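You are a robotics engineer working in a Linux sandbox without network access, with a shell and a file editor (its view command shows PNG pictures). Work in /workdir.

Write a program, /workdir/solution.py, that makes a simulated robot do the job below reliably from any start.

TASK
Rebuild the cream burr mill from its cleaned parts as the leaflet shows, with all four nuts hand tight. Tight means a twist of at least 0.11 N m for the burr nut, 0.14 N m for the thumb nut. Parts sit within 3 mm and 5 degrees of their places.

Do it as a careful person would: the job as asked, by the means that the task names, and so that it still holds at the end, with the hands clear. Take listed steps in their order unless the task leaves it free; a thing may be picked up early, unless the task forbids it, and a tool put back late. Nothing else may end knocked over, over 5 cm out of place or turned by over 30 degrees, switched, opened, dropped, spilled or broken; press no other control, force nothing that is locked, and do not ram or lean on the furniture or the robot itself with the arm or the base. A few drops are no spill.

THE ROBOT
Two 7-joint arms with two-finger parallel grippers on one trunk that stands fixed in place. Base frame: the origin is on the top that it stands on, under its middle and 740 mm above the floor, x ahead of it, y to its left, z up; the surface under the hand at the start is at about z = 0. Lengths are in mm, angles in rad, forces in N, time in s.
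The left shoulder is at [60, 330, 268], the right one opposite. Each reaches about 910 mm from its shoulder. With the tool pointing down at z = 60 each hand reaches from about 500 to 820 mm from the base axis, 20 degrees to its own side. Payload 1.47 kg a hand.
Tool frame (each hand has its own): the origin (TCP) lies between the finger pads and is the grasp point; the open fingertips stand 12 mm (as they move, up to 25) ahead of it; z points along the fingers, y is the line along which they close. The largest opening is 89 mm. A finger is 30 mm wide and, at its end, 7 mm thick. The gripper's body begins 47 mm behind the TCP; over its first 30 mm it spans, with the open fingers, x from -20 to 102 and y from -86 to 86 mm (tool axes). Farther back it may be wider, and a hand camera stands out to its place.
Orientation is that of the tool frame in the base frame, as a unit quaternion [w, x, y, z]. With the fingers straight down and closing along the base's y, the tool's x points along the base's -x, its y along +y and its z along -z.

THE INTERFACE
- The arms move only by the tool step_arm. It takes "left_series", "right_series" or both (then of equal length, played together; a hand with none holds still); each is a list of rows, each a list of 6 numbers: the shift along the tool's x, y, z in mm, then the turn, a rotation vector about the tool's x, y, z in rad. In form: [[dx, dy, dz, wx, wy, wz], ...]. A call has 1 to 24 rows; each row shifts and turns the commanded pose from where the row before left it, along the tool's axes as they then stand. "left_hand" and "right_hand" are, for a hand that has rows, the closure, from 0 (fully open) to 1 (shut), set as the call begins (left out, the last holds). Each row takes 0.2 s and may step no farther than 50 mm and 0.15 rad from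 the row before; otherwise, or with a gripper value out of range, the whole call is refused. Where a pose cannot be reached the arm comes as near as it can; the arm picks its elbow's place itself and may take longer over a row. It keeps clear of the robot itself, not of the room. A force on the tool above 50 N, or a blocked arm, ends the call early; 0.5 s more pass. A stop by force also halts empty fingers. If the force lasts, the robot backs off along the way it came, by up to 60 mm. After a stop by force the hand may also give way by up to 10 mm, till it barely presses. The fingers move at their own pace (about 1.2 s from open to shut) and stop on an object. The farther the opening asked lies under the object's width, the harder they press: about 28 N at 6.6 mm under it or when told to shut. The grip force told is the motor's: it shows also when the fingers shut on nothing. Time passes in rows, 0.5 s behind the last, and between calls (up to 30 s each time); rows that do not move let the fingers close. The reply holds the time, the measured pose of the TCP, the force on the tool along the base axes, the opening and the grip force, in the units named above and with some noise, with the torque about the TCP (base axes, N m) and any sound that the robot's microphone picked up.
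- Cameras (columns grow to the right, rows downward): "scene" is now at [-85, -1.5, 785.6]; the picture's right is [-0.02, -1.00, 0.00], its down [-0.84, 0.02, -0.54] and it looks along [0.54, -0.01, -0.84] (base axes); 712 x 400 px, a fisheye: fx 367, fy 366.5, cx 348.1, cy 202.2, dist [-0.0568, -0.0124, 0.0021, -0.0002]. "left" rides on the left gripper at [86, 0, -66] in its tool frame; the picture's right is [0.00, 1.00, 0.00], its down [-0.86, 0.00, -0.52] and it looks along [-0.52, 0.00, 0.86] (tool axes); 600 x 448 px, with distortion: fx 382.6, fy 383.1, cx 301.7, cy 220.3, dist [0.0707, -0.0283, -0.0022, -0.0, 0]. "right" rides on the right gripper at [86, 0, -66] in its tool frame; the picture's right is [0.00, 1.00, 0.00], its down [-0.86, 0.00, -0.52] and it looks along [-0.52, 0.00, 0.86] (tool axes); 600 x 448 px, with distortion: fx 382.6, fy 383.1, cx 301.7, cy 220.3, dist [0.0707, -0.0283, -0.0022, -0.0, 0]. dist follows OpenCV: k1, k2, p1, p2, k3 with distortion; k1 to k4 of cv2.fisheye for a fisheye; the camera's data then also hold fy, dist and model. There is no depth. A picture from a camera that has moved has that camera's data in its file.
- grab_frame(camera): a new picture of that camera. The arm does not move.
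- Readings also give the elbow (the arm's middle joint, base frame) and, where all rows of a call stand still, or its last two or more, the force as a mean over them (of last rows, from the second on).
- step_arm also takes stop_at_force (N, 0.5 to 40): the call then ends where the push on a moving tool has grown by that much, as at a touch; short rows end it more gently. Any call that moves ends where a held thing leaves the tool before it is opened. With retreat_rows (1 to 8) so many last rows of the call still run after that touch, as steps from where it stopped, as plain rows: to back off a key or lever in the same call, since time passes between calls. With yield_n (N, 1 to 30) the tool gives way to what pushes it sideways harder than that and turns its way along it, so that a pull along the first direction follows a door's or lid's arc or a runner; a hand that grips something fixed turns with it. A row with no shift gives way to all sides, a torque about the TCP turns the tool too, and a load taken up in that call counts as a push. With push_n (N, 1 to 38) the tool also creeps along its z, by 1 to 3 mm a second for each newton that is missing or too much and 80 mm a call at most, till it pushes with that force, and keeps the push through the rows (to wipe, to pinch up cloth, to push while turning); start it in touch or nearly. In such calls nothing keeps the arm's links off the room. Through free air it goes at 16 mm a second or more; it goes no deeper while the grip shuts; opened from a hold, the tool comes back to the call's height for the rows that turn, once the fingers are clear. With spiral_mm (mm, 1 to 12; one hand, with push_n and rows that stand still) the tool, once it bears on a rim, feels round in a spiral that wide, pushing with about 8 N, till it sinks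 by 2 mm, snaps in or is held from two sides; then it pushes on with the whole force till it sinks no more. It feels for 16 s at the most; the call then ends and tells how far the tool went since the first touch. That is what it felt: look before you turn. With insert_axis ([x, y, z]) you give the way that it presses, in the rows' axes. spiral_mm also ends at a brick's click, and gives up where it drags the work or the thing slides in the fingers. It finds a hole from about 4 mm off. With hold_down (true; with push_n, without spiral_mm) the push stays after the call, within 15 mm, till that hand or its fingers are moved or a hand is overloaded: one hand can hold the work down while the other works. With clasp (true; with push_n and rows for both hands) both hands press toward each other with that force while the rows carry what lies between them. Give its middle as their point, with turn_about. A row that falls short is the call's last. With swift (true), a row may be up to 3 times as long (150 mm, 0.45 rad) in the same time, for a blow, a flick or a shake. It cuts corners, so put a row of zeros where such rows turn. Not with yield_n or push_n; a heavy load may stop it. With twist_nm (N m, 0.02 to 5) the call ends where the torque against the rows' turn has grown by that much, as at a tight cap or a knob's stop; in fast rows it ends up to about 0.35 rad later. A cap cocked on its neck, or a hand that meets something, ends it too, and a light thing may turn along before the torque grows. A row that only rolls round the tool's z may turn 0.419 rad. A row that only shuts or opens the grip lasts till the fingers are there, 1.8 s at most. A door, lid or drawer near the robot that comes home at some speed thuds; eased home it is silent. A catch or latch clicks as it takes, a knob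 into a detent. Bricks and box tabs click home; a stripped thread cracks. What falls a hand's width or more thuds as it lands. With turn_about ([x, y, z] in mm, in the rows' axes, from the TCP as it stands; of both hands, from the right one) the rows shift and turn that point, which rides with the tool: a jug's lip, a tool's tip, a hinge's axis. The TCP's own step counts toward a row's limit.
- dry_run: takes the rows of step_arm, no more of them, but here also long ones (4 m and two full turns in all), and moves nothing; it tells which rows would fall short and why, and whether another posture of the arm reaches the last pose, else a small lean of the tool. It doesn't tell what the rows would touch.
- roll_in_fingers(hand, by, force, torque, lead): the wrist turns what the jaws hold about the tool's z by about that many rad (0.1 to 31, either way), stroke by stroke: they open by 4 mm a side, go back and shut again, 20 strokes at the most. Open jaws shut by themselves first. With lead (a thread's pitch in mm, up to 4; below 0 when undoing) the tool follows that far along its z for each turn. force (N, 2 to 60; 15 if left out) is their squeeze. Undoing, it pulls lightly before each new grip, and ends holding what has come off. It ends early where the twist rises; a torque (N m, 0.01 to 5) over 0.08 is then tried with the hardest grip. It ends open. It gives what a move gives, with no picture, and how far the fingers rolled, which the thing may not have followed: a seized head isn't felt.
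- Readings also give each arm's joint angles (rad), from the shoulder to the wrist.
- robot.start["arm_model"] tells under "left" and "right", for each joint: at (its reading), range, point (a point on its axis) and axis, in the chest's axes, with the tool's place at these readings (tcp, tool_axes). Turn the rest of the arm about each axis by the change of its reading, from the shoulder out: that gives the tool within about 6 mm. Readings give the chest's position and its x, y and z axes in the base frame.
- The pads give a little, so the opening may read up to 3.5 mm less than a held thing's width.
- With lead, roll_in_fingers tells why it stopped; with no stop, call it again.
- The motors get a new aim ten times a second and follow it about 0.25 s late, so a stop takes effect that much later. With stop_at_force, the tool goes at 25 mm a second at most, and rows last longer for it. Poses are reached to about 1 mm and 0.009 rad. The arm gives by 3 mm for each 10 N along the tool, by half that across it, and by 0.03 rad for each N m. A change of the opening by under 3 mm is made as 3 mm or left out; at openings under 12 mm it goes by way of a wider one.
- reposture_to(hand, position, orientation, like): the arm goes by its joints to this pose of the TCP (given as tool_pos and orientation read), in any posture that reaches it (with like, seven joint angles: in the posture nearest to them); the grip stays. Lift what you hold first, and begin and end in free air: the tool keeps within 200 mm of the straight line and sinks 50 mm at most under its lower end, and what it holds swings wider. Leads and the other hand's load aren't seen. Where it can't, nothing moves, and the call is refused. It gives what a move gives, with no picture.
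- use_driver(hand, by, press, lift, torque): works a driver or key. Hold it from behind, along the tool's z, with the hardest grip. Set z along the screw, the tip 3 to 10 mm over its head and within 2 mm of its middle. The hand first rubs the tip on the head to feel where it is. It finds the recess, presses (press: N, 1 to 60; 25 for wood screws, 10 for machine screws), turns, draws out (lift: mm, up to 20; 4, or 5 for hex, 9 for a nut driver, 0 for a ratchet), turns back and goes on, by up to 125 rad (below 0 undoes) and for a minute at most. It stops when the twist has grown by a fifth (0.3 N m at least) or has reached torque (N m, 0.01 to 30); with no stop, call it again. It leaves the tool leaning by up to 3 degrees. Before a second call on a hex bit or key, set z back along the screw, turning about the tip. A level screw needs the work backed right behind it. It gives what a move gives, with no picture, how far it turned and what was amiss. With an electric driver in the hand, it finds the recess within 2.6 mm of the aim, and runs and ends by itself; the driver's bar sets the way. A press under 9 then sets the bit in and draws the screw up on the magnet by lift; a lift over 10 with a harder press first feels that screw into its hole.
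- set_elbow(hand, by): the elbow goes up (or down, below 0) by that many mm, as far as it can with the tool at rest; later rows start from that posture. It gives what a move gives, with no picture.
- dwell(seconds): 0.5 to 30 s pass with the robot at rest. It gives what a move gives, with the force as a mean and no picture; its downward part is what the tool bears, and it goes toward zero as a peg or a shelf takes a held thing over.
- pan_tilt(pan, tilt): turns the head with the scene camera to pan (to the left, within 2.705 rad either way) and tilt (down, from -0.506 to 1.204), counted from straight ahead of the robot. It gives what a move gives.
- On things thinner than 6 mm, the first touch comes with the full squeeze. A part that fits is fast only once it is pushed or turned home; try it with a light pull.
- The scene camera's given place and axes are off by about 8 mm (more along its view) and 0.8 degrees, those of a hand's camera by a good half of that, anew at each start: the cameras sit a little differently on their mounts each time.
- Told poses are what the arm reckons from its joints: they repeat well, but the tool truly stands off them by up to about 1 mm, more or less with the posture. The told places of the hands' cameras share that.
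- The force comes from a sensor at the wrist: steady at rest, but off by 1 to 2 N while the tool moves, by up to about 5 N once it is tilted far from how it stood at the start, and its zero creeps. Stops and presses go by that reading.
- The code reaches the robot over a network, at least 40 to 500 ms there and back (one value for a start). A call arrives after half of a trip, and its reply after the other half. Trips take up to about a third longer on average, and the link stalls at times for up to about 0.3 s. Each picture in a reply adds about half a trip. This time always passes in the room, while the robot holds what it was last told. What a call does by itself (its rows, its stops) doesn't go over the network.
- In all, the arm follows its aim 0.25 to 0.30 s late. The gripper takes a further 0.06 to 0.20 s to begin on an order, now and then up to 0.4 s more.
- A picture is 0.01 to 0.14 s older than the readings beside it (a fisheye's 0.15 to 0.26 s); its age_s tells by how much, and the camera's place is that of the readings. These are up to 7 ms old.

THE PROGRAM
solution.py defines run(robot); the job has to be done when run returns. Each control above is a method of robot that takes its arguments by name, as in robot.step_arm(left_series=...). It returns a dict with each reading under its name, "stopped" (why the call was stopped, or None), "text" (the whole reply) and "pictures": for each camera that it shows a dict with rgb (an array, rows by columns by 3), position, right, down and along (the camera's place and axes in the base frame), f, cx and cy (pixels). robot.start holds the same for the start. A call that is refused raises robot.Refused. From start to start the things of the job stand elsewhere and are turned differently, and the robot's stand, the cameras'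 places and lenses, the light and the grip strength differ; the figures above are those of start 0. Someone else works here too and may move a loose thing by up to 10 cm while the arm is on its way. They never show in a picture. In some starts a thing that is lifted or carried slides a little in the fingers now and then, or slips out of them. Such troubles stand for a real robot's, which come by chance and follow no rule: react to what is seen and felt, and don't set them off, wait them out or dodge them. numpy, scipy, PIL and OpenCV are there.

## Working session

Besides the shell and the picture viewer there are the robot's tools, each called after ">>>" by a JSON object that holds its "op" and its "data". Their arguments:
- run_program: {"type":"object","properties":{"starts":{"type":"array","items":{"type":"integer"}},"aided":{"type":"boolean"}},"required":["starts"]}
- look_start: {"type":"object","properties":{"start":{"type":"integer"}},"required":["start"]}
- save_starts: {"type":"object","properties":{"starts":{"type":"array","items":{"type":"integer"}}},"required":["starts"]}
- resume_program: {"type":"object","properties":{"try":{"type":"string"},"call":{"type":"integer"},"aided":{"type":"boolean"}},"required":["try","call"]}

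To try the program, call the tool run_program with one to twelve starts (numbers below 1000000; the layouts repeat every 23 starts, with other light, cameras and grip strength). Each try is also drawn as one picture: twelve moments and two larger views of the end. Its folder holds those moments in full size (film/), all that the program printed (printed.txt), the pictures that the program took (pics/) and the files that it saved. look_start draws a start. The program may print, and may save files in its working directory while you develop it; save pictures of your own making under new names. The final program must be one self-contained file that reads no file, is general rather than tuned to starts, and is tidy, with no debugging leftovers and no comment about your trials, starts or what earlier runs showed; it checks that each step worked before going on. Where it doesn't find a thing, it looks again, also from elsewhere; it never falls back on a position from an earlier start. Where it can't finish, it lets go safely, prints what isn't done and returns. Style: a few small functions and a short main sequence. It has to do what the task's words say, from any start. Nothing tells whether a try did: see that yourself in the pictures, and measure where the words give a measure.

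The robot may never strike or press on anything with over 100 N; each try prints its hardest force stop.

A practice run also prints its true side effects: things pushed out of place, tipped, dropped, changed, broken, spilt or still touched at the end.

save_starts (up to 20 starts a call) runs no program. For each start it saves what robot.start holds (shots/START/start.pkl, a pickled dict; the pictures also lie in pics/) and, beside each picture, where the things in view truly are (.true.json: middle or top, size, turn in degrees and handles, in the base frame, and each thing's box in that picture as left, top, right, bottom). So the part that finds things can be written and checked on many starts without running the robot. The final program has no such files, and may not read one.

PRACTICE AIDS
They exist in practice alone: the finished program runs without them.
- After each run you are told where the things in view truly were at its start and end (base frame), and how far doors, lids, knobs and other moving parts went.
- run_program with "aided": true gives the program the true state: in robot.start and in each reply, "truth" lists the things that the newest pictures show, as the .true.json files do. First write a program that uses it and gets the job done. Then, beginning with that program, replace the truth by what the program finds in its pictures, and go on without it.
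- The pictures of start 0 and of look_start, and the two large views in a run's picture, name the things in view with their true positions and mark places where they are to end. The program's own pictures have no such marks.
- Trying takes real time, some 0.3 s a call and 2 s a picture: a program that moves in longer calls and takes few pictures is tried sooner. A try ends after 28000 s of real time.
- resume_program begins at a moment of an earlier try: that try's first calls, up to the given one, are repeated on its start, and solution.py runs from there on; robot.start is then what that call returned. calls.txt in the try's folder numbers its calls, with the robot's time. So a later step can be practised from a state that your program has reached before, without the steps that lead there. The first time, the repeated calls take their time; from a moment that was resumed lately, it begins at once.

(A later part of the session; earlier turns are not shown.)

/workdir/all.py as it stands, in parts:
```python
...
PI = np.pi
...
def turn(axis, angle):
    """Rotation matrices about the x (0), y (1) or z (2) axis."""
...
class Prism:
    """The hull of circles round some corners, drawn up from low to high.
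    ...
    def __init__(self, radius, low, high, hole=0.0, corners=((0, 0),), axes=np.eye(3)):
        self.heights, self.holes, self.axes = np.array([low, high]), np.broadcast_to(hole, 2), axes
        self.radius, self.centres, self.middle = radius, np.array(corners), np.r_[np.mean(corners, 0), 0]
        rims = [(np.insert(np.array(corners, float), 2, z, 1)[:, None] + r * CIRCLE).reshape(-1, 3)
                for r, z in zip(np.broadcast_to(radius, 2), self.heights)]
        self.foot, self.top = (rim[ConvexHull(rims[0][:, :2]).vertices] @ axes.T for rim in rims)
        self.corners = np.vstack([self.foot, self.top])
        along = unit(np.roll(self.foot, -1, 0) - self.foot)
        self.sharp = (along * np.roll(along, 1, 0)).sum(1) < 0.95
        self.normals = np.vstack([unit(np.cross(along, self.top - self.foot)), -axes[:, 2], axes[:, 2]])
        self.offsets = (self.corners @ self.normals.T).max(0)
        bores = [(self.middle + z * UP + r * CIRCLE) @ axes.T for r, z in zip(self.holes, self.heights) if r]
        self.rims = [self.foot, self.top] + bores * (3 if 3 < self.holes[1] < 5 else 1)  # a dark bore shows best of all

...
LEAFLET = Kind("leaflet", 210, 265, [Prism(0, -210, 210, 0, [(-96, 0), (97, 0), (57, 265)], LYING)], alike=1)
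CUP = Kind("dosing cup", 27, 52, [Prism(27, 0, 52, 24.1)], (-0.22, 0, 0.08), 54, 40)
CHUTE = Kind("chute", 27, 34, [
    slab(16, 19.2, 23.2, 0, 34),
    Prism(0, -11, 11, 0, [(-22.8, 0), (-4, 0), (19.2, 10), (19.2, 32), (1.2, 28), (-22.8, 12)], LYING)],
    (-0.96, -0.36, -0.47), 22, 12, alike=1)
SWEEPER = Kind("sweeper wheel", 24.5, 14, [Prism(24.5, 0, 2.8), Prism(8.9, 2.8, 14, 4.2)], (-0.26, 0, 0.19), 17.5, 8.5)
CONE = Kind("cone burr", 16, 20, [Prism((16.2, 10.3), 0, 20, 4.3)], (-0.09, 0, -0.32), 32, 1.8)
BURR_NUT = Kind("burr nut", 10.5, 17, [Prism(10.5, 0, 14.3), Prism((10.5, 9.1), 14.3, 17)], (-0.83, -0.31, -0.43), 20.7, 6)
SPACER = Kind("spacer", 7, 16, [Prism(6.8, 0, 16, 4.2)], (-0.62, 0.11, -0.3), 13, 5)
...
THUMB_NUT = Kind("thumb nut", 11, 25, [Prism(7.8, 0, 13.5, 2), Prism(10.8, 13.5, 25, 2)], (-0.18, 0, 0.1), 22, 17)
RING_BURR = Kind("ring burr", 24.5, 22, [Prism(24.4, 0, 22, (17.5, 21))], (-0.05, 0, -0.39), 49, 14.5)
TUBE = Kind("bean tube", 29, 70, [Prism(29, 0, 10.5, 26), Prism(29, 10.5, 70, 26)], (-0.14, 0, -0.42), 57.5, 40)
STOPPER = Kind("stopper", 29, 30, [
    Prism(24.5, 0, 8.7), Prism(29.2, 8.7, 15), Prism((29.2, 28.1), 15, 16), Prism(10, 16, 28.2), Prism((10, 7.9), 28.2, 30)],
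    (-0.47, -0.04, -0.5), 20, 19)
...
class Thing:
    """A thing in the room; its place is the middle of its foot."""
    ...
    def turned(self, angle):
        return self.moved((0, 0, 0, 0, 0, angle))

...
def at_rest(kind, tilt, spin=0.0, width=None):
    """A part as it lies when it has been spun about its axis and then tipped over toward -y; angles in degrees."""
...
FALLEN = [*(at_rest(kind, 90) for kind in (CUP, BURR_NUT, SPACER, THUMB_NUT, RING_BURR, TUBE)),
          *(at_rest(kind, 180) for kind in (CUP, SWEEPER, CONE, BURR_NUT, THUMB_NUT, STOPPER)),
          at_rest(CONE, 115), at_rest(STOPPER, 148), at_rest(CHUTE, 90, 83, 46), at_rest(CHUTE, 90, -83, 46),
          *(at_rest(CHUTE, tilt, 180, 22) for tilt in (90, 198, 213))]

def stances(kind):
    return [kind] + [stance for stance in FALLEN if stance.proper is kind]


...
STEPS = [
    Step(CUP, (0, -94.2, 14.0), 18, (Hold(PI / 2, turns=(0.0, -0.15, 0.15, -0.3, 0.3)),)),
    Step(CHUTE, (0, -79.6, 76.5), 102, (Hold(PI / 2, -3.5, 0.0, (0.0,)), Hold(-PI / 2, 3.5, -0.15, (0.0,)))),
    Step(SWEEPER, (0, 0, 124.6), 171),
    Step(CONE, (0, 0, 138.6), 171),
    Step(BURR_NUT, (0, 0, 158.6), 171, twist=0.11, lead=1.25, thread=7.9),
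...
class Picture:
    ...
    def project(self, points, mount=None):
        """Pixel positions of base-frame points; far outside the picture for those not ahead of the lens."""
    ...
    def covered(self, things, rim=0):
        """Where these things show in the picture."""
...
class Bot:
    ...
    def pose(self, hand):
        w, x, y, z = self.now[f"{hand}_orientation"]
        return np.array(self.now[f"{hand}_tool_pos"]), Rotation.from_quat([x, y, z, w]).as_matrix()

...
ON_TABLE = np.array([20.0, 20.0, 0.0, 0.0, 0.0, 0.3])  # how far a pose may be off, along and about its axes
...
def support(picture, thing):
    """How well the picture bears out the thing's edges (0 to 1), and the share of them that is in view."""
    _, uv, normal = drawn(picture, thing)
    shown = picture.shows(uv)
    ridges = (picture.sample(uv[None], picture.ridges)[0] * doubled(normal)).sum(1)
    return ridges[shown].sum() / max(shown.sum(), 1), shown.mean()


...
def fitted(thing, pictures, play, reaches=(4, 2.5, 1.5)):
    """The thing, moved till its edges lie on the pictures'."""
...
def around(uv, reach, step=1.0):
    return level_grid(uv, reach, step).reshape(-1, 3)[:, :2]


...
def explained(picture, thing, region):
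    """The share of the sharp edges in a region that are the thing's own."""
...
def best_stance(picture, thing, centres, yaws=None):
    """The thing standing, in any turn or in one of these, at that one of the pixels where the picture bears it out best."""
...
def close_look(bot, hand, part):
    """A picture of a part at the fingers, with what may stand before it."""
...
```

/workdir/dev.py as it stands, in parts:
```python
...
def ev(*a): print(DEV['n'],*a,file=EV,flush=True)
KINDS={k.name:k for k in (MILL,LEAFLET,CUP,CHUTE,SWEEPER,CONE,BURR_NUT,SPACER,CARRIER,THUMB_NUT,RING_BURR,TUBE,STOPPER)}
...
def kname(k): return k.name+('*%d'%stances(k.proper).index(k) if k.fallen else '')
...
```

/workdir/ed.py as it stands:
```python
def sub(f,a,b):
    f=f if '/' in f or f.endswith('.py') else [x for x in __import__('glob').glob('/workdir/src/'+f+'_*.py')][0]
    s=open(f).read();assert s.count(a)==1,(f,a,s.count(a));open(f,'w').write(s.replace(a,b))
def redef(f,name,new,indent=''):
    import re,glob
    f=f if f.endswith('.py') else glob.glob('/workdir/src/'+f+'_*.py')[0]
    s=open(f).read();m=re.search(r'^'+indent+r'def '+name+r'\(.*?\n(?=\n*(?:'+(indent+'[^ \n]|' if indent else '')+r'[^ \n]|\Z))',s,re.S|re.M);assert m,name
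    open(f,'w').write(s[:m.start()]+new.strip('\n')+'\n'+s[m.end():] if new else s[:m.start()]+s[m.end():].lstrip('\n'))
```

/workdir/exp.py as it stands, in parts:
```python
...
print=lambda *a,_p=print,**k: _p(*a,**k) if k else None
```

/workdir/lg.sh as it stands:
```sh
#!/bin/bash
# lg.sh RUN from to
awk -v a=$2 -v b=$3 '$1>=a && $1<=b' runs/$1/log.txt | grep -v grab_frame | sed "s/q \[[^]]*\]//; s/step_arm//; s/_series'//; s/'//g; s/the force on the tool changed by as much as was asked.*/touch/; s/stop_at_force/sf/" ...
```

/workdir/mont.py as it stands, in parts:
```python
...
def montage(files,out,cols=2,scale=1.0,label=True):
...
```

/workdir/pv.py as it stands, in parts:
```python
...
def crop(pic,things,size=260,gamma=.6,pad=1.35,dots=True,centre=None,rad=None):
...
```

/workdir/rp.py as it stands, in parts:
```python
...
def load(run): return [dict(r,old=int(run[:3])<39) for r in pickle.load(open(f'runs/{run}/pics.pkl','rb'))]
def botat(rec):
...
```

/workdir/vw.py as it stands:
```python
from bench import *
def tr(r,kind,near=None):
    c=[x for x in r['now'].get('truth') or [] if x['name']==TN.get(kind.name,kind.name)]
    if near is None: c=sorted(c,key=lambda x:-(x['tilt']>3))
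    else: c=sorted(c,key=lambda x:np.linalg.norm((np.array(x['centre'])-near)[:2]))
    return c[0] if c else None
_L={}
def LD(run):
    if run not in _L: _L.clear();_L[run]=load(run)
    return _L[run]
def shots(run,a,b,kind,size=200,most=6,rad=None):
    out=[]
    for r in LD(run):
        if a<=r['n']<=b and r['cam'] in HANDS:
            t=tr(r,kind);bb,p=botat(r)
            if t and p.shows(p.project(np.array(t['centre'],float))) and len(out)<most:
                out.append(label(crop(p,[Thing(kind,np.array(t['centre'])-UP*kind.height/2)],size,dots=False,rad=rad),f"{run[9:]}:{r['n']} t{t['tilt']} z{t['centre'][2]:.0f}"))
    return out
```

```bash
cd /workdir; for x in 13:675 21:84 3:953 7:287 6:245; do s=${x%:*}; n=${x#*:}; awk -v n=$n '$1<=n && $1>=n-22' runs/041_start$s/ev.txt | grep -A9 DROP | cut -c1-100 | head -8; ./lg.sh 041_start$s $((n-2)) $((n-2)); done; awk '$1==345' runs/041_start21/ev.txt | cut -c1-100 | head -8
```

```text
656 DROP chute
656  take left pitch 0.3 cost 1.7 [  87.7 -174. ]
666   spot 1.3 - 0.72/1.00 c0.78
669   spot 0.4 - 0.76/1.00 c0.51
672   spot 0.2 - 0.68/0.81 c0.76
675   x take it is not between the fingers
675 nodrop Trouble('it is not between the fingers')
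673 1028.2  {left: (1, [0.0, 0.0, 0.0, 0.0, 0.0, 0.0]), left_hand: 0.8539325842696629} [  93.7 -176.6   40.1] F [0.4 0.1 0.5] Tz 0.03 gap 31.6 24.9  
67 DROP chute
67  take right pitch 0.3 cost 0.7 [156.2  72.2]
74   spot 1.7 e(1.0,-0.1,0.0) y0.5 0.71/1.00 c0.88
77   spot 0.8 e(0.5,-0.7,0.0) y0.2 0.64/1.00 c0.90
81   spot 0.2 e(0.4,-0.8,0.0) y-0.1 0.63/0.86 c0.96
84   x take it is not between the fingers
84 nodrop Trouble('it is not between the fingers')
82 151.5  {right: (1, [0.0, 0.0, 0.0, 0.0, 0.0, 0.0]), right_hand: 0.8539325842696629} [150.8  79.3  39.5] F [-0.7 -0.4 -0.2] Tz 0.05 gap 31.7 27.8  
936 DROP chute
936  take right pitch 0.3 cost 2.0 [137.3 206.4]
945   spot 1.2 e(-0.2,0.3,0.0) y-0.1 0.70/1.00 c0.59
947   spot 0.4 e(0.2,0.5,0.0) y-0.1 0.65/1.00 c0.46
950   spot 0.8 e(0.5,1.2,0.0) y-0.6 0.54/0.84 c0.91
953   x take it is not between the fingers
953 nodrop Trouble('it is not between the fingers')
951 1344.4  {right: (1, [0.0, 0.0, 0.0, 0.0, 0.0, 0.0]), right_hand: 0.8539325842696629} [134.6 198.3  39.5] F [-0.1  0.6  0. ] Tz -0.02 gap 31.6 27.4  
270 DROP chute
270  take right pitch 0.3 cost 1.1 [157.5 199.2]
278   spot 3.3 - 0.66/1.00 c0.72
280   spot 0.4 - 0.70/1.00 c0.51
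284   spot 0.4 - 0.65/0.81 c0.75
287   x take it is not between the fingers
287 nodrop Trouble('it is not between the fingers')
285 522.3  {right: (1, [0.0, 0.0, 0.0, 0.0, 0.0, 0.0]), right_hand: 0.8539325842696629} [163.2 200.8  39.2] F [-0.9  0.  -0.3] Tz 0.0 gap 31.7 28.4  
238 DROP cone burr
238  take left pitch 0.0 cost 0.2 [386.3 676.9]
241   spot 1.9 e(0.2,1.5,-0.0) 0.48/1.00 c0.96
244   x spotted it is not where it was
245   x take it is not where it was
245 nodrop Trouble('it is not where it was')
243 360.0  {left: (1, [-1.44, -0.41, 0.35, 0.0, 0.0, 0.0]), sf: 6} [388.1 677.1  54.1] F [ 0.  -0.3 -0.1] Tz -0.02 gap 50.0 0.0  stops so far: 1
345 found 3 [('spacer*1', 'e(2.3,0.7,3.0) y-2.7 TILT90')]
345 STEP 5 spacer t=650 real=776
345   x move_aside no hand gets at it
345   x stand_up no hand gets at it
345   x carry_out no hand gets at it
345 STEP 5 spacer t=650 real=777
345   x move_aside no hand gets at it
345   x stand_up no hand gets at it
```

```bash
cd /workdir; cat > e4.py <<'E'
from ed import *
sub('c','bores * (3 if 3 < self.holes[1] < 5 else 1)','bores * (3 if 3 < max(self.holes) < 5 else 1)')
sub('c','[Prism(10.5, 0, 14.3), Prism((10.5, 9.1), 14.3, 17)]','[Prism(10.5, 0, 14.3, (4.2, 0)), Prism((10.5, 9.1), 14.3, 17)]')
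sub('c','''(CUP, SWEEPER, CONE, BURR_NUT, THUMB_NUT, STOPPER)),
          at_rest(CONE, 115), at_rest(STOPPER, 148), at_rest(CHUTE, 90, 83, 46), at_rest(CHUTE, 90, -83, 46),
''','''(CUP, SWEEPER, CONE, BURR_NUT, THUMB_NUT, RING_BURR, TUBE, STOPPER)),
          at_rest(CONE, 116), at_rest(THUMB_NUT, 77), at_rest(STOPPER, 148), *(at_rest(CHUTE, 90, a, 46) for a in (83, -83)),
''')
E
python3 e4.py; cat > q24.py <<'E'
# extract examined triples from run 041 into a slim dataset
from vw import *
import os
D=[]
for run in sorted(glob.glob('runs/041_*')):
    run=os.path.basename(run);P=LD(run);ev=open(f'runs/{run}/ev.txt').read().split('\n');i=0;seen=Counter()
    steps=[(int(l.split()[0]),STEPS[int(l.split()[2])].kind) for l in ev if ' STEP ' in l]
    while i<len(P)-2:
        if all(r['tag']=='examined' for r in P[i:i+3]):
            R=P[i:i+3];kind=[k for n,k in steps if n<=R[0]['n']][-1];h=R[0]['cam'];p,a=pose(R[0],h);near=p+a[:,2]*80
            t=next((t for t in (tr(r,kind,near) for r in R) if t and np.linalg.norm((np.array(t['centre'])-near)[:2])<40),None)
            if t:
                key=(kind.name,t['tilt']//8);seen[key]+=1
                if seen[key]<=3: D.append((run,kind.name,t,R))
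            i+=3
        else: i+=1
pickle.dump(D,open('/tmp/exam.pkl','wb'));print(len(D),sorted(Counter((d[1],int(round(d[2]['tilt']/4)*4)) for d in D).items()))
E
python3 q24.py; cat > q25.py <<'E'
from vw import *
D=pickle.load(open('/tmp/exam.pkl','rb'));out=[]
for run,name,t,R in D:
    kind=KINDS[name];part=Thing(kind,np.array(t['centre'])*(1,1,0)+(3,-3,0));pics=[close_look(botat(r)[0],r['cam'],part) for r in R]
    tries=[fitted(best_stance(p,Thing(k,part.place),around(p.project(part.middle),45,1.5)),pics,ON_TABLE) for p in pics for k in stances(kind)]
    tries+=[fitted(x.turned(PI),pics,ON_TABLE) for x in tries if x.kind.alike==1]
    tilt=lambda x:np.degrees(x.kind.fallen.tilt) if x.kind.fallen else 0
    best=max(tries,key=lambda x:sum(support(p,x)[0] for p in pics));regs=[p.covered([best],6) for p in pics]
    out.append((run,R[0]['n'],name,t['tilt'],[(kname(x.kind),tilt(x),x.yaw,x.place,[support(p,x)[0] for p in pics],[explained(p,x,g) for p,g in zip(pics,regs)]) for x in tries]))
pickle.dump(out,open('/tmp/exam2.pkl','wb'))
E
time python3 q25.py; cat > q26.py <<'E'
import pickle,numpy as np,collections
out=pickle.load(open('/tmp/exam2.pkl','rb'))
for nm,f in (('sup',lambda x:np.mean(x[4])),('sup*expl',lambda x:np.mean(np.multiply(x[4],x[5]))),('sup*expl^2',lambda x:np.mean(np.multiply(x[4],np.square(x[5]))))):
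    M=collections.defaultdict(list)
    for run,n,name,tilt,T in out:
        ok=lambda x:abs(x[1]-tilt)<16 or name=='spacer' and abs(x[1]+tilt-180)<5
        good=[x for x in T if ok(x)];bad=[x for x in T if not ok(x)]
        if not good: continue
        g=max(good,key=f);flip=[x for x in good if name!='spacer' and 20<tilt<160 and abs((x[2]-g[2]+np.pi)%(2*np.pi)-np.pi)>1]
        M[name,int(round(tilt/15)*15)].append((f(g)/max(map(f,bad)),f(g)/max(map(f,flip)) if flip else 9))
    print(nm,' '.join('%s%d(%d):%.2f/%.2f'%(k[0][:5],k[1],len(v),*np.min(v,0)) for k,v in sorted(M.items())).replace('/9.00',''))
E
python3 q26.py
```

```text
129 [(('bean tube', 0), 2), (('bean tube', 160), 3), (('burr nut', 0), 11), (('burr nut', 88), 18), (('burr nut', 180), 1), (('chute', 0), 6), (('chute', 88), 1), (('chute', 144), 6), (('cone burr', 0), 5), (('cone burr', 116), 3), (('cone burr', 180), 1), (('dosing cup', 0), 5), (('dosing cup', 88), 3), (('ring burr', 0), 5), (('ring burr', 180), 1), (('spacer', 0), 5), (('spacer', 88), 8), (('spacer', 180), 1), (('stopper', 0), 8), (('stopper', 144), 1), (('thumb nut', 0), 13), (('thumb nut', 76), 3), (('thumb nut', 88), 16), (('thumb nut', 180), 3)]
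sup bean 0(2):1.41 burr 0(11):0.92 burr 90(18):1.26/1.00 burr 180(1):1.62 chute0(6):1.46 chute90(1):2.08/1.90 chute150(6):1.32/2.38 cone 0(5):1.63 cone 120(3):1.59/1.75 cone 180(1):1.62 dosin0(5):0.99 dosin90(3):3.03/1.00 ring 0(5):1.45 ring 180(1):1.50 space0(5):1.75 space90(8):1.41 space180(1):1.90 stopp0(8):1.12 stopp150(1):2.19/3.88 thumb0(13):1.51 thumb75(3):2.50/2.17 thumb90(16):1.47/1.38 thumb180(3):2.25
sup*expl bean 0(2):1.61 burr 0(11):0.84 burr 90(18):1.50/1.19 burr 180(1):2.37 chute0(6):2.29 chute90(1):3.34/3.48 chute150(6):1.46/5.68 cone 0(5):3.50 cone 120(3):2.40/2.60 cone 180(1):2.94 dosin0(5):0.99 dosin90(3):3.00/1.01 ring 0(5):2.70 ring 180(1):2.56 space0(5):3.42 space90(8):1.57 space180(1):4.77 stopp0(8):1.87 stopp150(1):3.73/12.53 thumb0(13):2.21 thumb75(3):3.46/3.22 thumb90(16):1.49/1.95 thumb180(3):2.89
sup*expl^2 bean 0(2):1.85 burr 0(11):0.77 burr 90(18):1.77/1.42 burr 180(1):3.34 chute0(6):3.62 chute90(1):5.40/6.47 chute150(6):1.60/10.47 cone 0(5):5.55 cone 120(3):3.06/3.74 cone 180(1):4.59 dosin0(5):0.99 dosin90(3):2.75/1.02 ring 0(5):4.94 ring 180(1):4.65 space0(5):6.76 space90(8):1.81 space180(1):11.36 stopp0(8):3.06 stopp150(1):6.36/40.47 thumb0(13):3.48 thumb75(3):4.66/4.81 thumb90(16):1.51/2.75 thumb180(3):3.52
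real	4m7.801s
user	4m21.465s
sys	0m6.878s
```

```bash
cd /workdir; cat > t.py <<'E'
from vw import *
D=pickle.load(open('/tmp/exam.pkl','rb'));out=pickle.load(open('/tmp/exam2.pkl','rb'));ims=[]
f=lambda x:np.mean(np.multiply(x[4],x[5]))
for (run,name,t,R),o in zip(D,out):
    if name=='burr nut' and t['tilt']<5:
        T=o[4];g=max((x for x in T if x[1]==0),key=f);b=max((x for x in T if x[1]>0),key=f)
        print(run,o[1],g[0],np.round(g[4],2).tolist(),np.round(g[5],2).tolist(),b[0],np.round(b[4],2).tolist(),np.round(b[5],2).tolist())
        if f(g)<1.2*f(b) and len(ims)<12:
            for x in (g,b):
                for r in R: ims.append(crop(botat(r)[1],[Thing(KINDS[x[0]],x[3],turn(2,x[2]))],200))
montage(ims,'/tmp/v.png',6)
E
python3 t.py
```

```text
041_start10 211 burr nut [0.67, 0.22, 0.31] [0.75, 0.38999998569488525, 0.5600000023841858] burr nut*2 [0.43, 0.42, 0.42] [0.6499999761581421, 0.8100000023841858, 0.6899999976158142]
041_start14 398 burr nut [0.65, 0.25, 0.69] [0.7699999809265137, 0.4300000071525574, 0.7699999809265137] burr nut*2 [0.44, 0.41, 0.49] [0.7200000286102295, 0.5099999904632568, 0.6700000166893005]
041_start14 407 burr nut [0.22, 0.68, 0.28] [0.4300000071525574, 0.7900000214576721, 0.550000011920929] burr nut*2 [0.4, 0.41, 0.49] [0.550000011920929, 0.6899999976158142, 0.6499999761581421]
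041_start14 593 burr nut [0.24, 0.67, 0.69] [0.41999998688697815, 0.75, 0.8199999928474426] burr nut*2 [0.27, 0.52, 0.53] [0.5199999809265137, 0.7099999785423279, 0.800000011920929]
041_start17 920 burr nut [0.12, 0.72, 0.23] [0.28999999165534973, 0.7400000095367432, 0.38999998569488525] burr nut*2 [0.28, 0.49, 0.36] [0.3499999940395355, 0.6100000143051147, 0.4399999976158142]
041_start21 428 burr nut [0.53, 0.29, 0.6] [0.7699999809265137, 0.4399999976158142, 0.7599999904632568] burr nut*2 [0.44, 0.28, 0.44] [0.7300000190734863, 0.3400000035762787, 0.7300000190734863]
041_start21 437 burr nut [0.14, 0.32, 0.65] [0.44999998807907104, 0.47999998927116394, 0.7900000214576721] burr nut*2 [0.21, 0.39, 0.48] [0.5699999928474426, 0.5400000214576721, 0.699999988079071]
041_start21 536 burr nut [0.32, 0.37, 0.67] [0.6200000047683716, 0.5, 0.75] burr nut*2 [0.5, 0.23, 0.48] [0.8299999833106995, 0.44999998807907104, 0.7400000095367432]
041_start3 536 burr nut [0.38, 0.38, 0.62] [0.6499999761581421, 0.6200000047683716, 0.7200000286102295] burr nut*2 [0.4, 0.42, 0.49] [0.6899999976158142, 0.699999988079071, 0.5299999713897705]
041_start3 545 burr nut [0.37, 0.47, 0.54] [0.5799999833106995, 0.7200000286102295, 0.699999988079071] burr nut*2 [0.45, 0.35, 0.49] [0.5600000023841858, 0.6100000143051147, 0.5600000023841858]
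041_start3 630 burr nut [0.32, 0.66, 0.68] [0.4399999976158142, 0.7900000214576721, 0.7900000214576721] burr nut*2 [0.22, 0.5, 0.49] [0.3799999952316284, 0.7799999713897705, 0.7599999904632568]
```

```bash
cd /workdir; cat > e5.py <<'E'
from ed import *
sub('c','[Prism(27, 0, 52, 24.1)]','[Prism(27, 0, 52, (0, 24.1))]')
E
python3 e5.py; python3 - <<'E'
s=open('/workdir/q25.py').read()
s=s.replace("x.place,[support(p,x)[0] for p in pics],[explained(p,x,g) for p,g in zip(pics,regs)]) for x in tries]","x.place,[support(p,y)[0] for p,y in zip(pics,Y)],[explained(p,y,g) for p,y,g in zip(pics,Y,regs)]) for x in tries for Y in [[fitted(x,[p],0.06*ON_TABLE,(5,3,1.5)) for p in pics]]]")
s=s.replace("for run,name,t,R in D:","for run,name,t,R in D[int(sys.argv[1])::2]:").replace("'/tmp/exam2.pkl'","f'/tmp/exam2_{sys.argv[1]}.pkl'")
open('/workdir/q25.py','w').write(s)
s=open('/workdir/q26.py').read().replace("out=pickle.load(open('/tmp/exam2.pkl','rb'))","out=sum((pickle.load(open(f'/tmp/exam2_{i}.pkl','rb')) for i in (0,1)),[])");open('/workdir/q26.py','w').write(s)
E
export OMP_NUM_THREADS=1 OPENBLAS_NUM_THREADS=1; time (python3 q25.py 0 & python3 q25.py 1; wait); python3 q26.py
```

```text
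sup bean 0(2):1.40 burr 0(11):1.30 burr 90(18):1.55/1.15 burr 180(1):1.33 chute0(6):2.16 chute90(1):2.30/2.06 chute150(6):1.56/3.25 cone 0(5):1.57 cone 120(3):1.94/1.77 cone 180(1):1.53 dosin0(5):0.99 dosin90(3):4.04/1.08 ring 0(5):1.60 ring 180(1):2.10 space0(5):2.18 space90(8):1.88 space180(1):2.39 stopp0(8):1.51 stopp150(1):2.00/3.50 thumb0(13):2.79 thumb75(3):2.24/2.73 thumb90(16):1.59/1.66 thumb180(3):2.04
sup*expl bean 0(2):1.74 burr 0(11):1.40 burr 90(18):1.79/1.45 burr 180(1):1.74 chute0(6):4.27 chute90(1):3.70/3.87 chute150(6):1.82/7.49 cone 0(5):3.63 cone 120(3):2.40/2.47 cone 180(1):3.21 dosin0(5):1.79 dosin90(3):7.09/1.05 ring 0(5):2.97 ring 180(1):4.11 space0(5):5.23 space90(8):2.39 space180(1):5.89 stopp0(8):2.26 stopp150(1):3.40/11.40 thumb0(13):4.22 thumb75(3):3.11/4.14 thumb90(16):1.49/1.94 thumb180(3):2.95
sup*expl^2 bean 0(2):2.01 burr 0(11):1.46 burr 90(18):1.98/1.67 burr 180(1):2.27 chute0(6):7.51 chute90(1):5.90/7.29 chute150(6):2.08/14.65 cone 0(5):6.18 cone 120(3):2.87/3.46 cone 180(1):4.57 dosin0(5):3.22 dosin90(3):9.61/1.00 ring 0(5):5.47 ring 180(1):7.72 space0(5):10.94 space90(8):2.31 space180(1):14.21 stopp0(8):3.39 stopp150(1):5.87/37.54 thumb0(13):6.29 thumb75(3):4.40/6.34 thumb90(16):1.40/2.58 thumb180(3):3.99
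real	2m36.360s
user	4m56.106s
sys	0m1.254s
```

```bash
cd /workdir; ls; wc -l src/*; cat build.sh
```

```text
__pycache__
a_.py
all.py
arm0.py
ba2.pkl
bench.py
build.sh
db.pkl
db.py
dev.py
dr.sh
dry_all.pkl
e1.py
e2.py
e3.py
e4.py
e5.py
e6.py
ed.py
exp.py
explib.py
f1.py
f2.py
feat.pkl
geo.py
kin0.py
lay.py
lg.sh
lib.py
m1.py
m2.py
m3.py
mech.py
mk.sh
mkx.py
mont.py
mounts.pkl
p1.py
p10.py
p11.py
p12.py
p13.py
p14.py
p15.py
p16.py
p17.py
p18.py
p2.py
p3.py
p4.py
p5.py
p6.py
p7.py
p8.py
p9.py
pano.py
pics
plot.py
pv.py
q1.py
q10.py
q11.py
q12.py
q13.py
q14.py
q15.py
q16.py
q17.py
q18.py
q19.py
q2.py
q20.py
q21.py
q22.py
q23.py
q24.py
q25.py
q26.py
q3.py
q4.py
q5.py
q6.py
q7.py
q8.py
q9.py
r1.py
r2.py
res.py
rooms.pkl
rp.py
runs
selfc.pkl
shots
show.sh
sim.py
solution.py
src
st1.py
start0
sv.py
t.py
t1.py
t2.py
t3.py
t4.py
t5.py
t6.py
v
v.py
vw.py
x1.py
x2.py
y1.py
y2.py
y3.py
z1.py
z1a.py
z2.py
z3.py
z4.py
z5.py
   68 src/a_head.py
  137 src/b_arm.py
  261 src/c_parts.py
  178 src/d_pic.py
  139 src/e_room.py
  189 src/f_bot.py
  124 src/g_match.py
   57 src/h_survey.py
  132 src/i_find.py
  143 src/j_plan.py
  443 src/k_hand.py
  134 src/l_main.py
 2005 total
#!/bin/bash
cat src/[a-z]_*.py $@ > solution.py
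python3 -m py_compile solution.py
```

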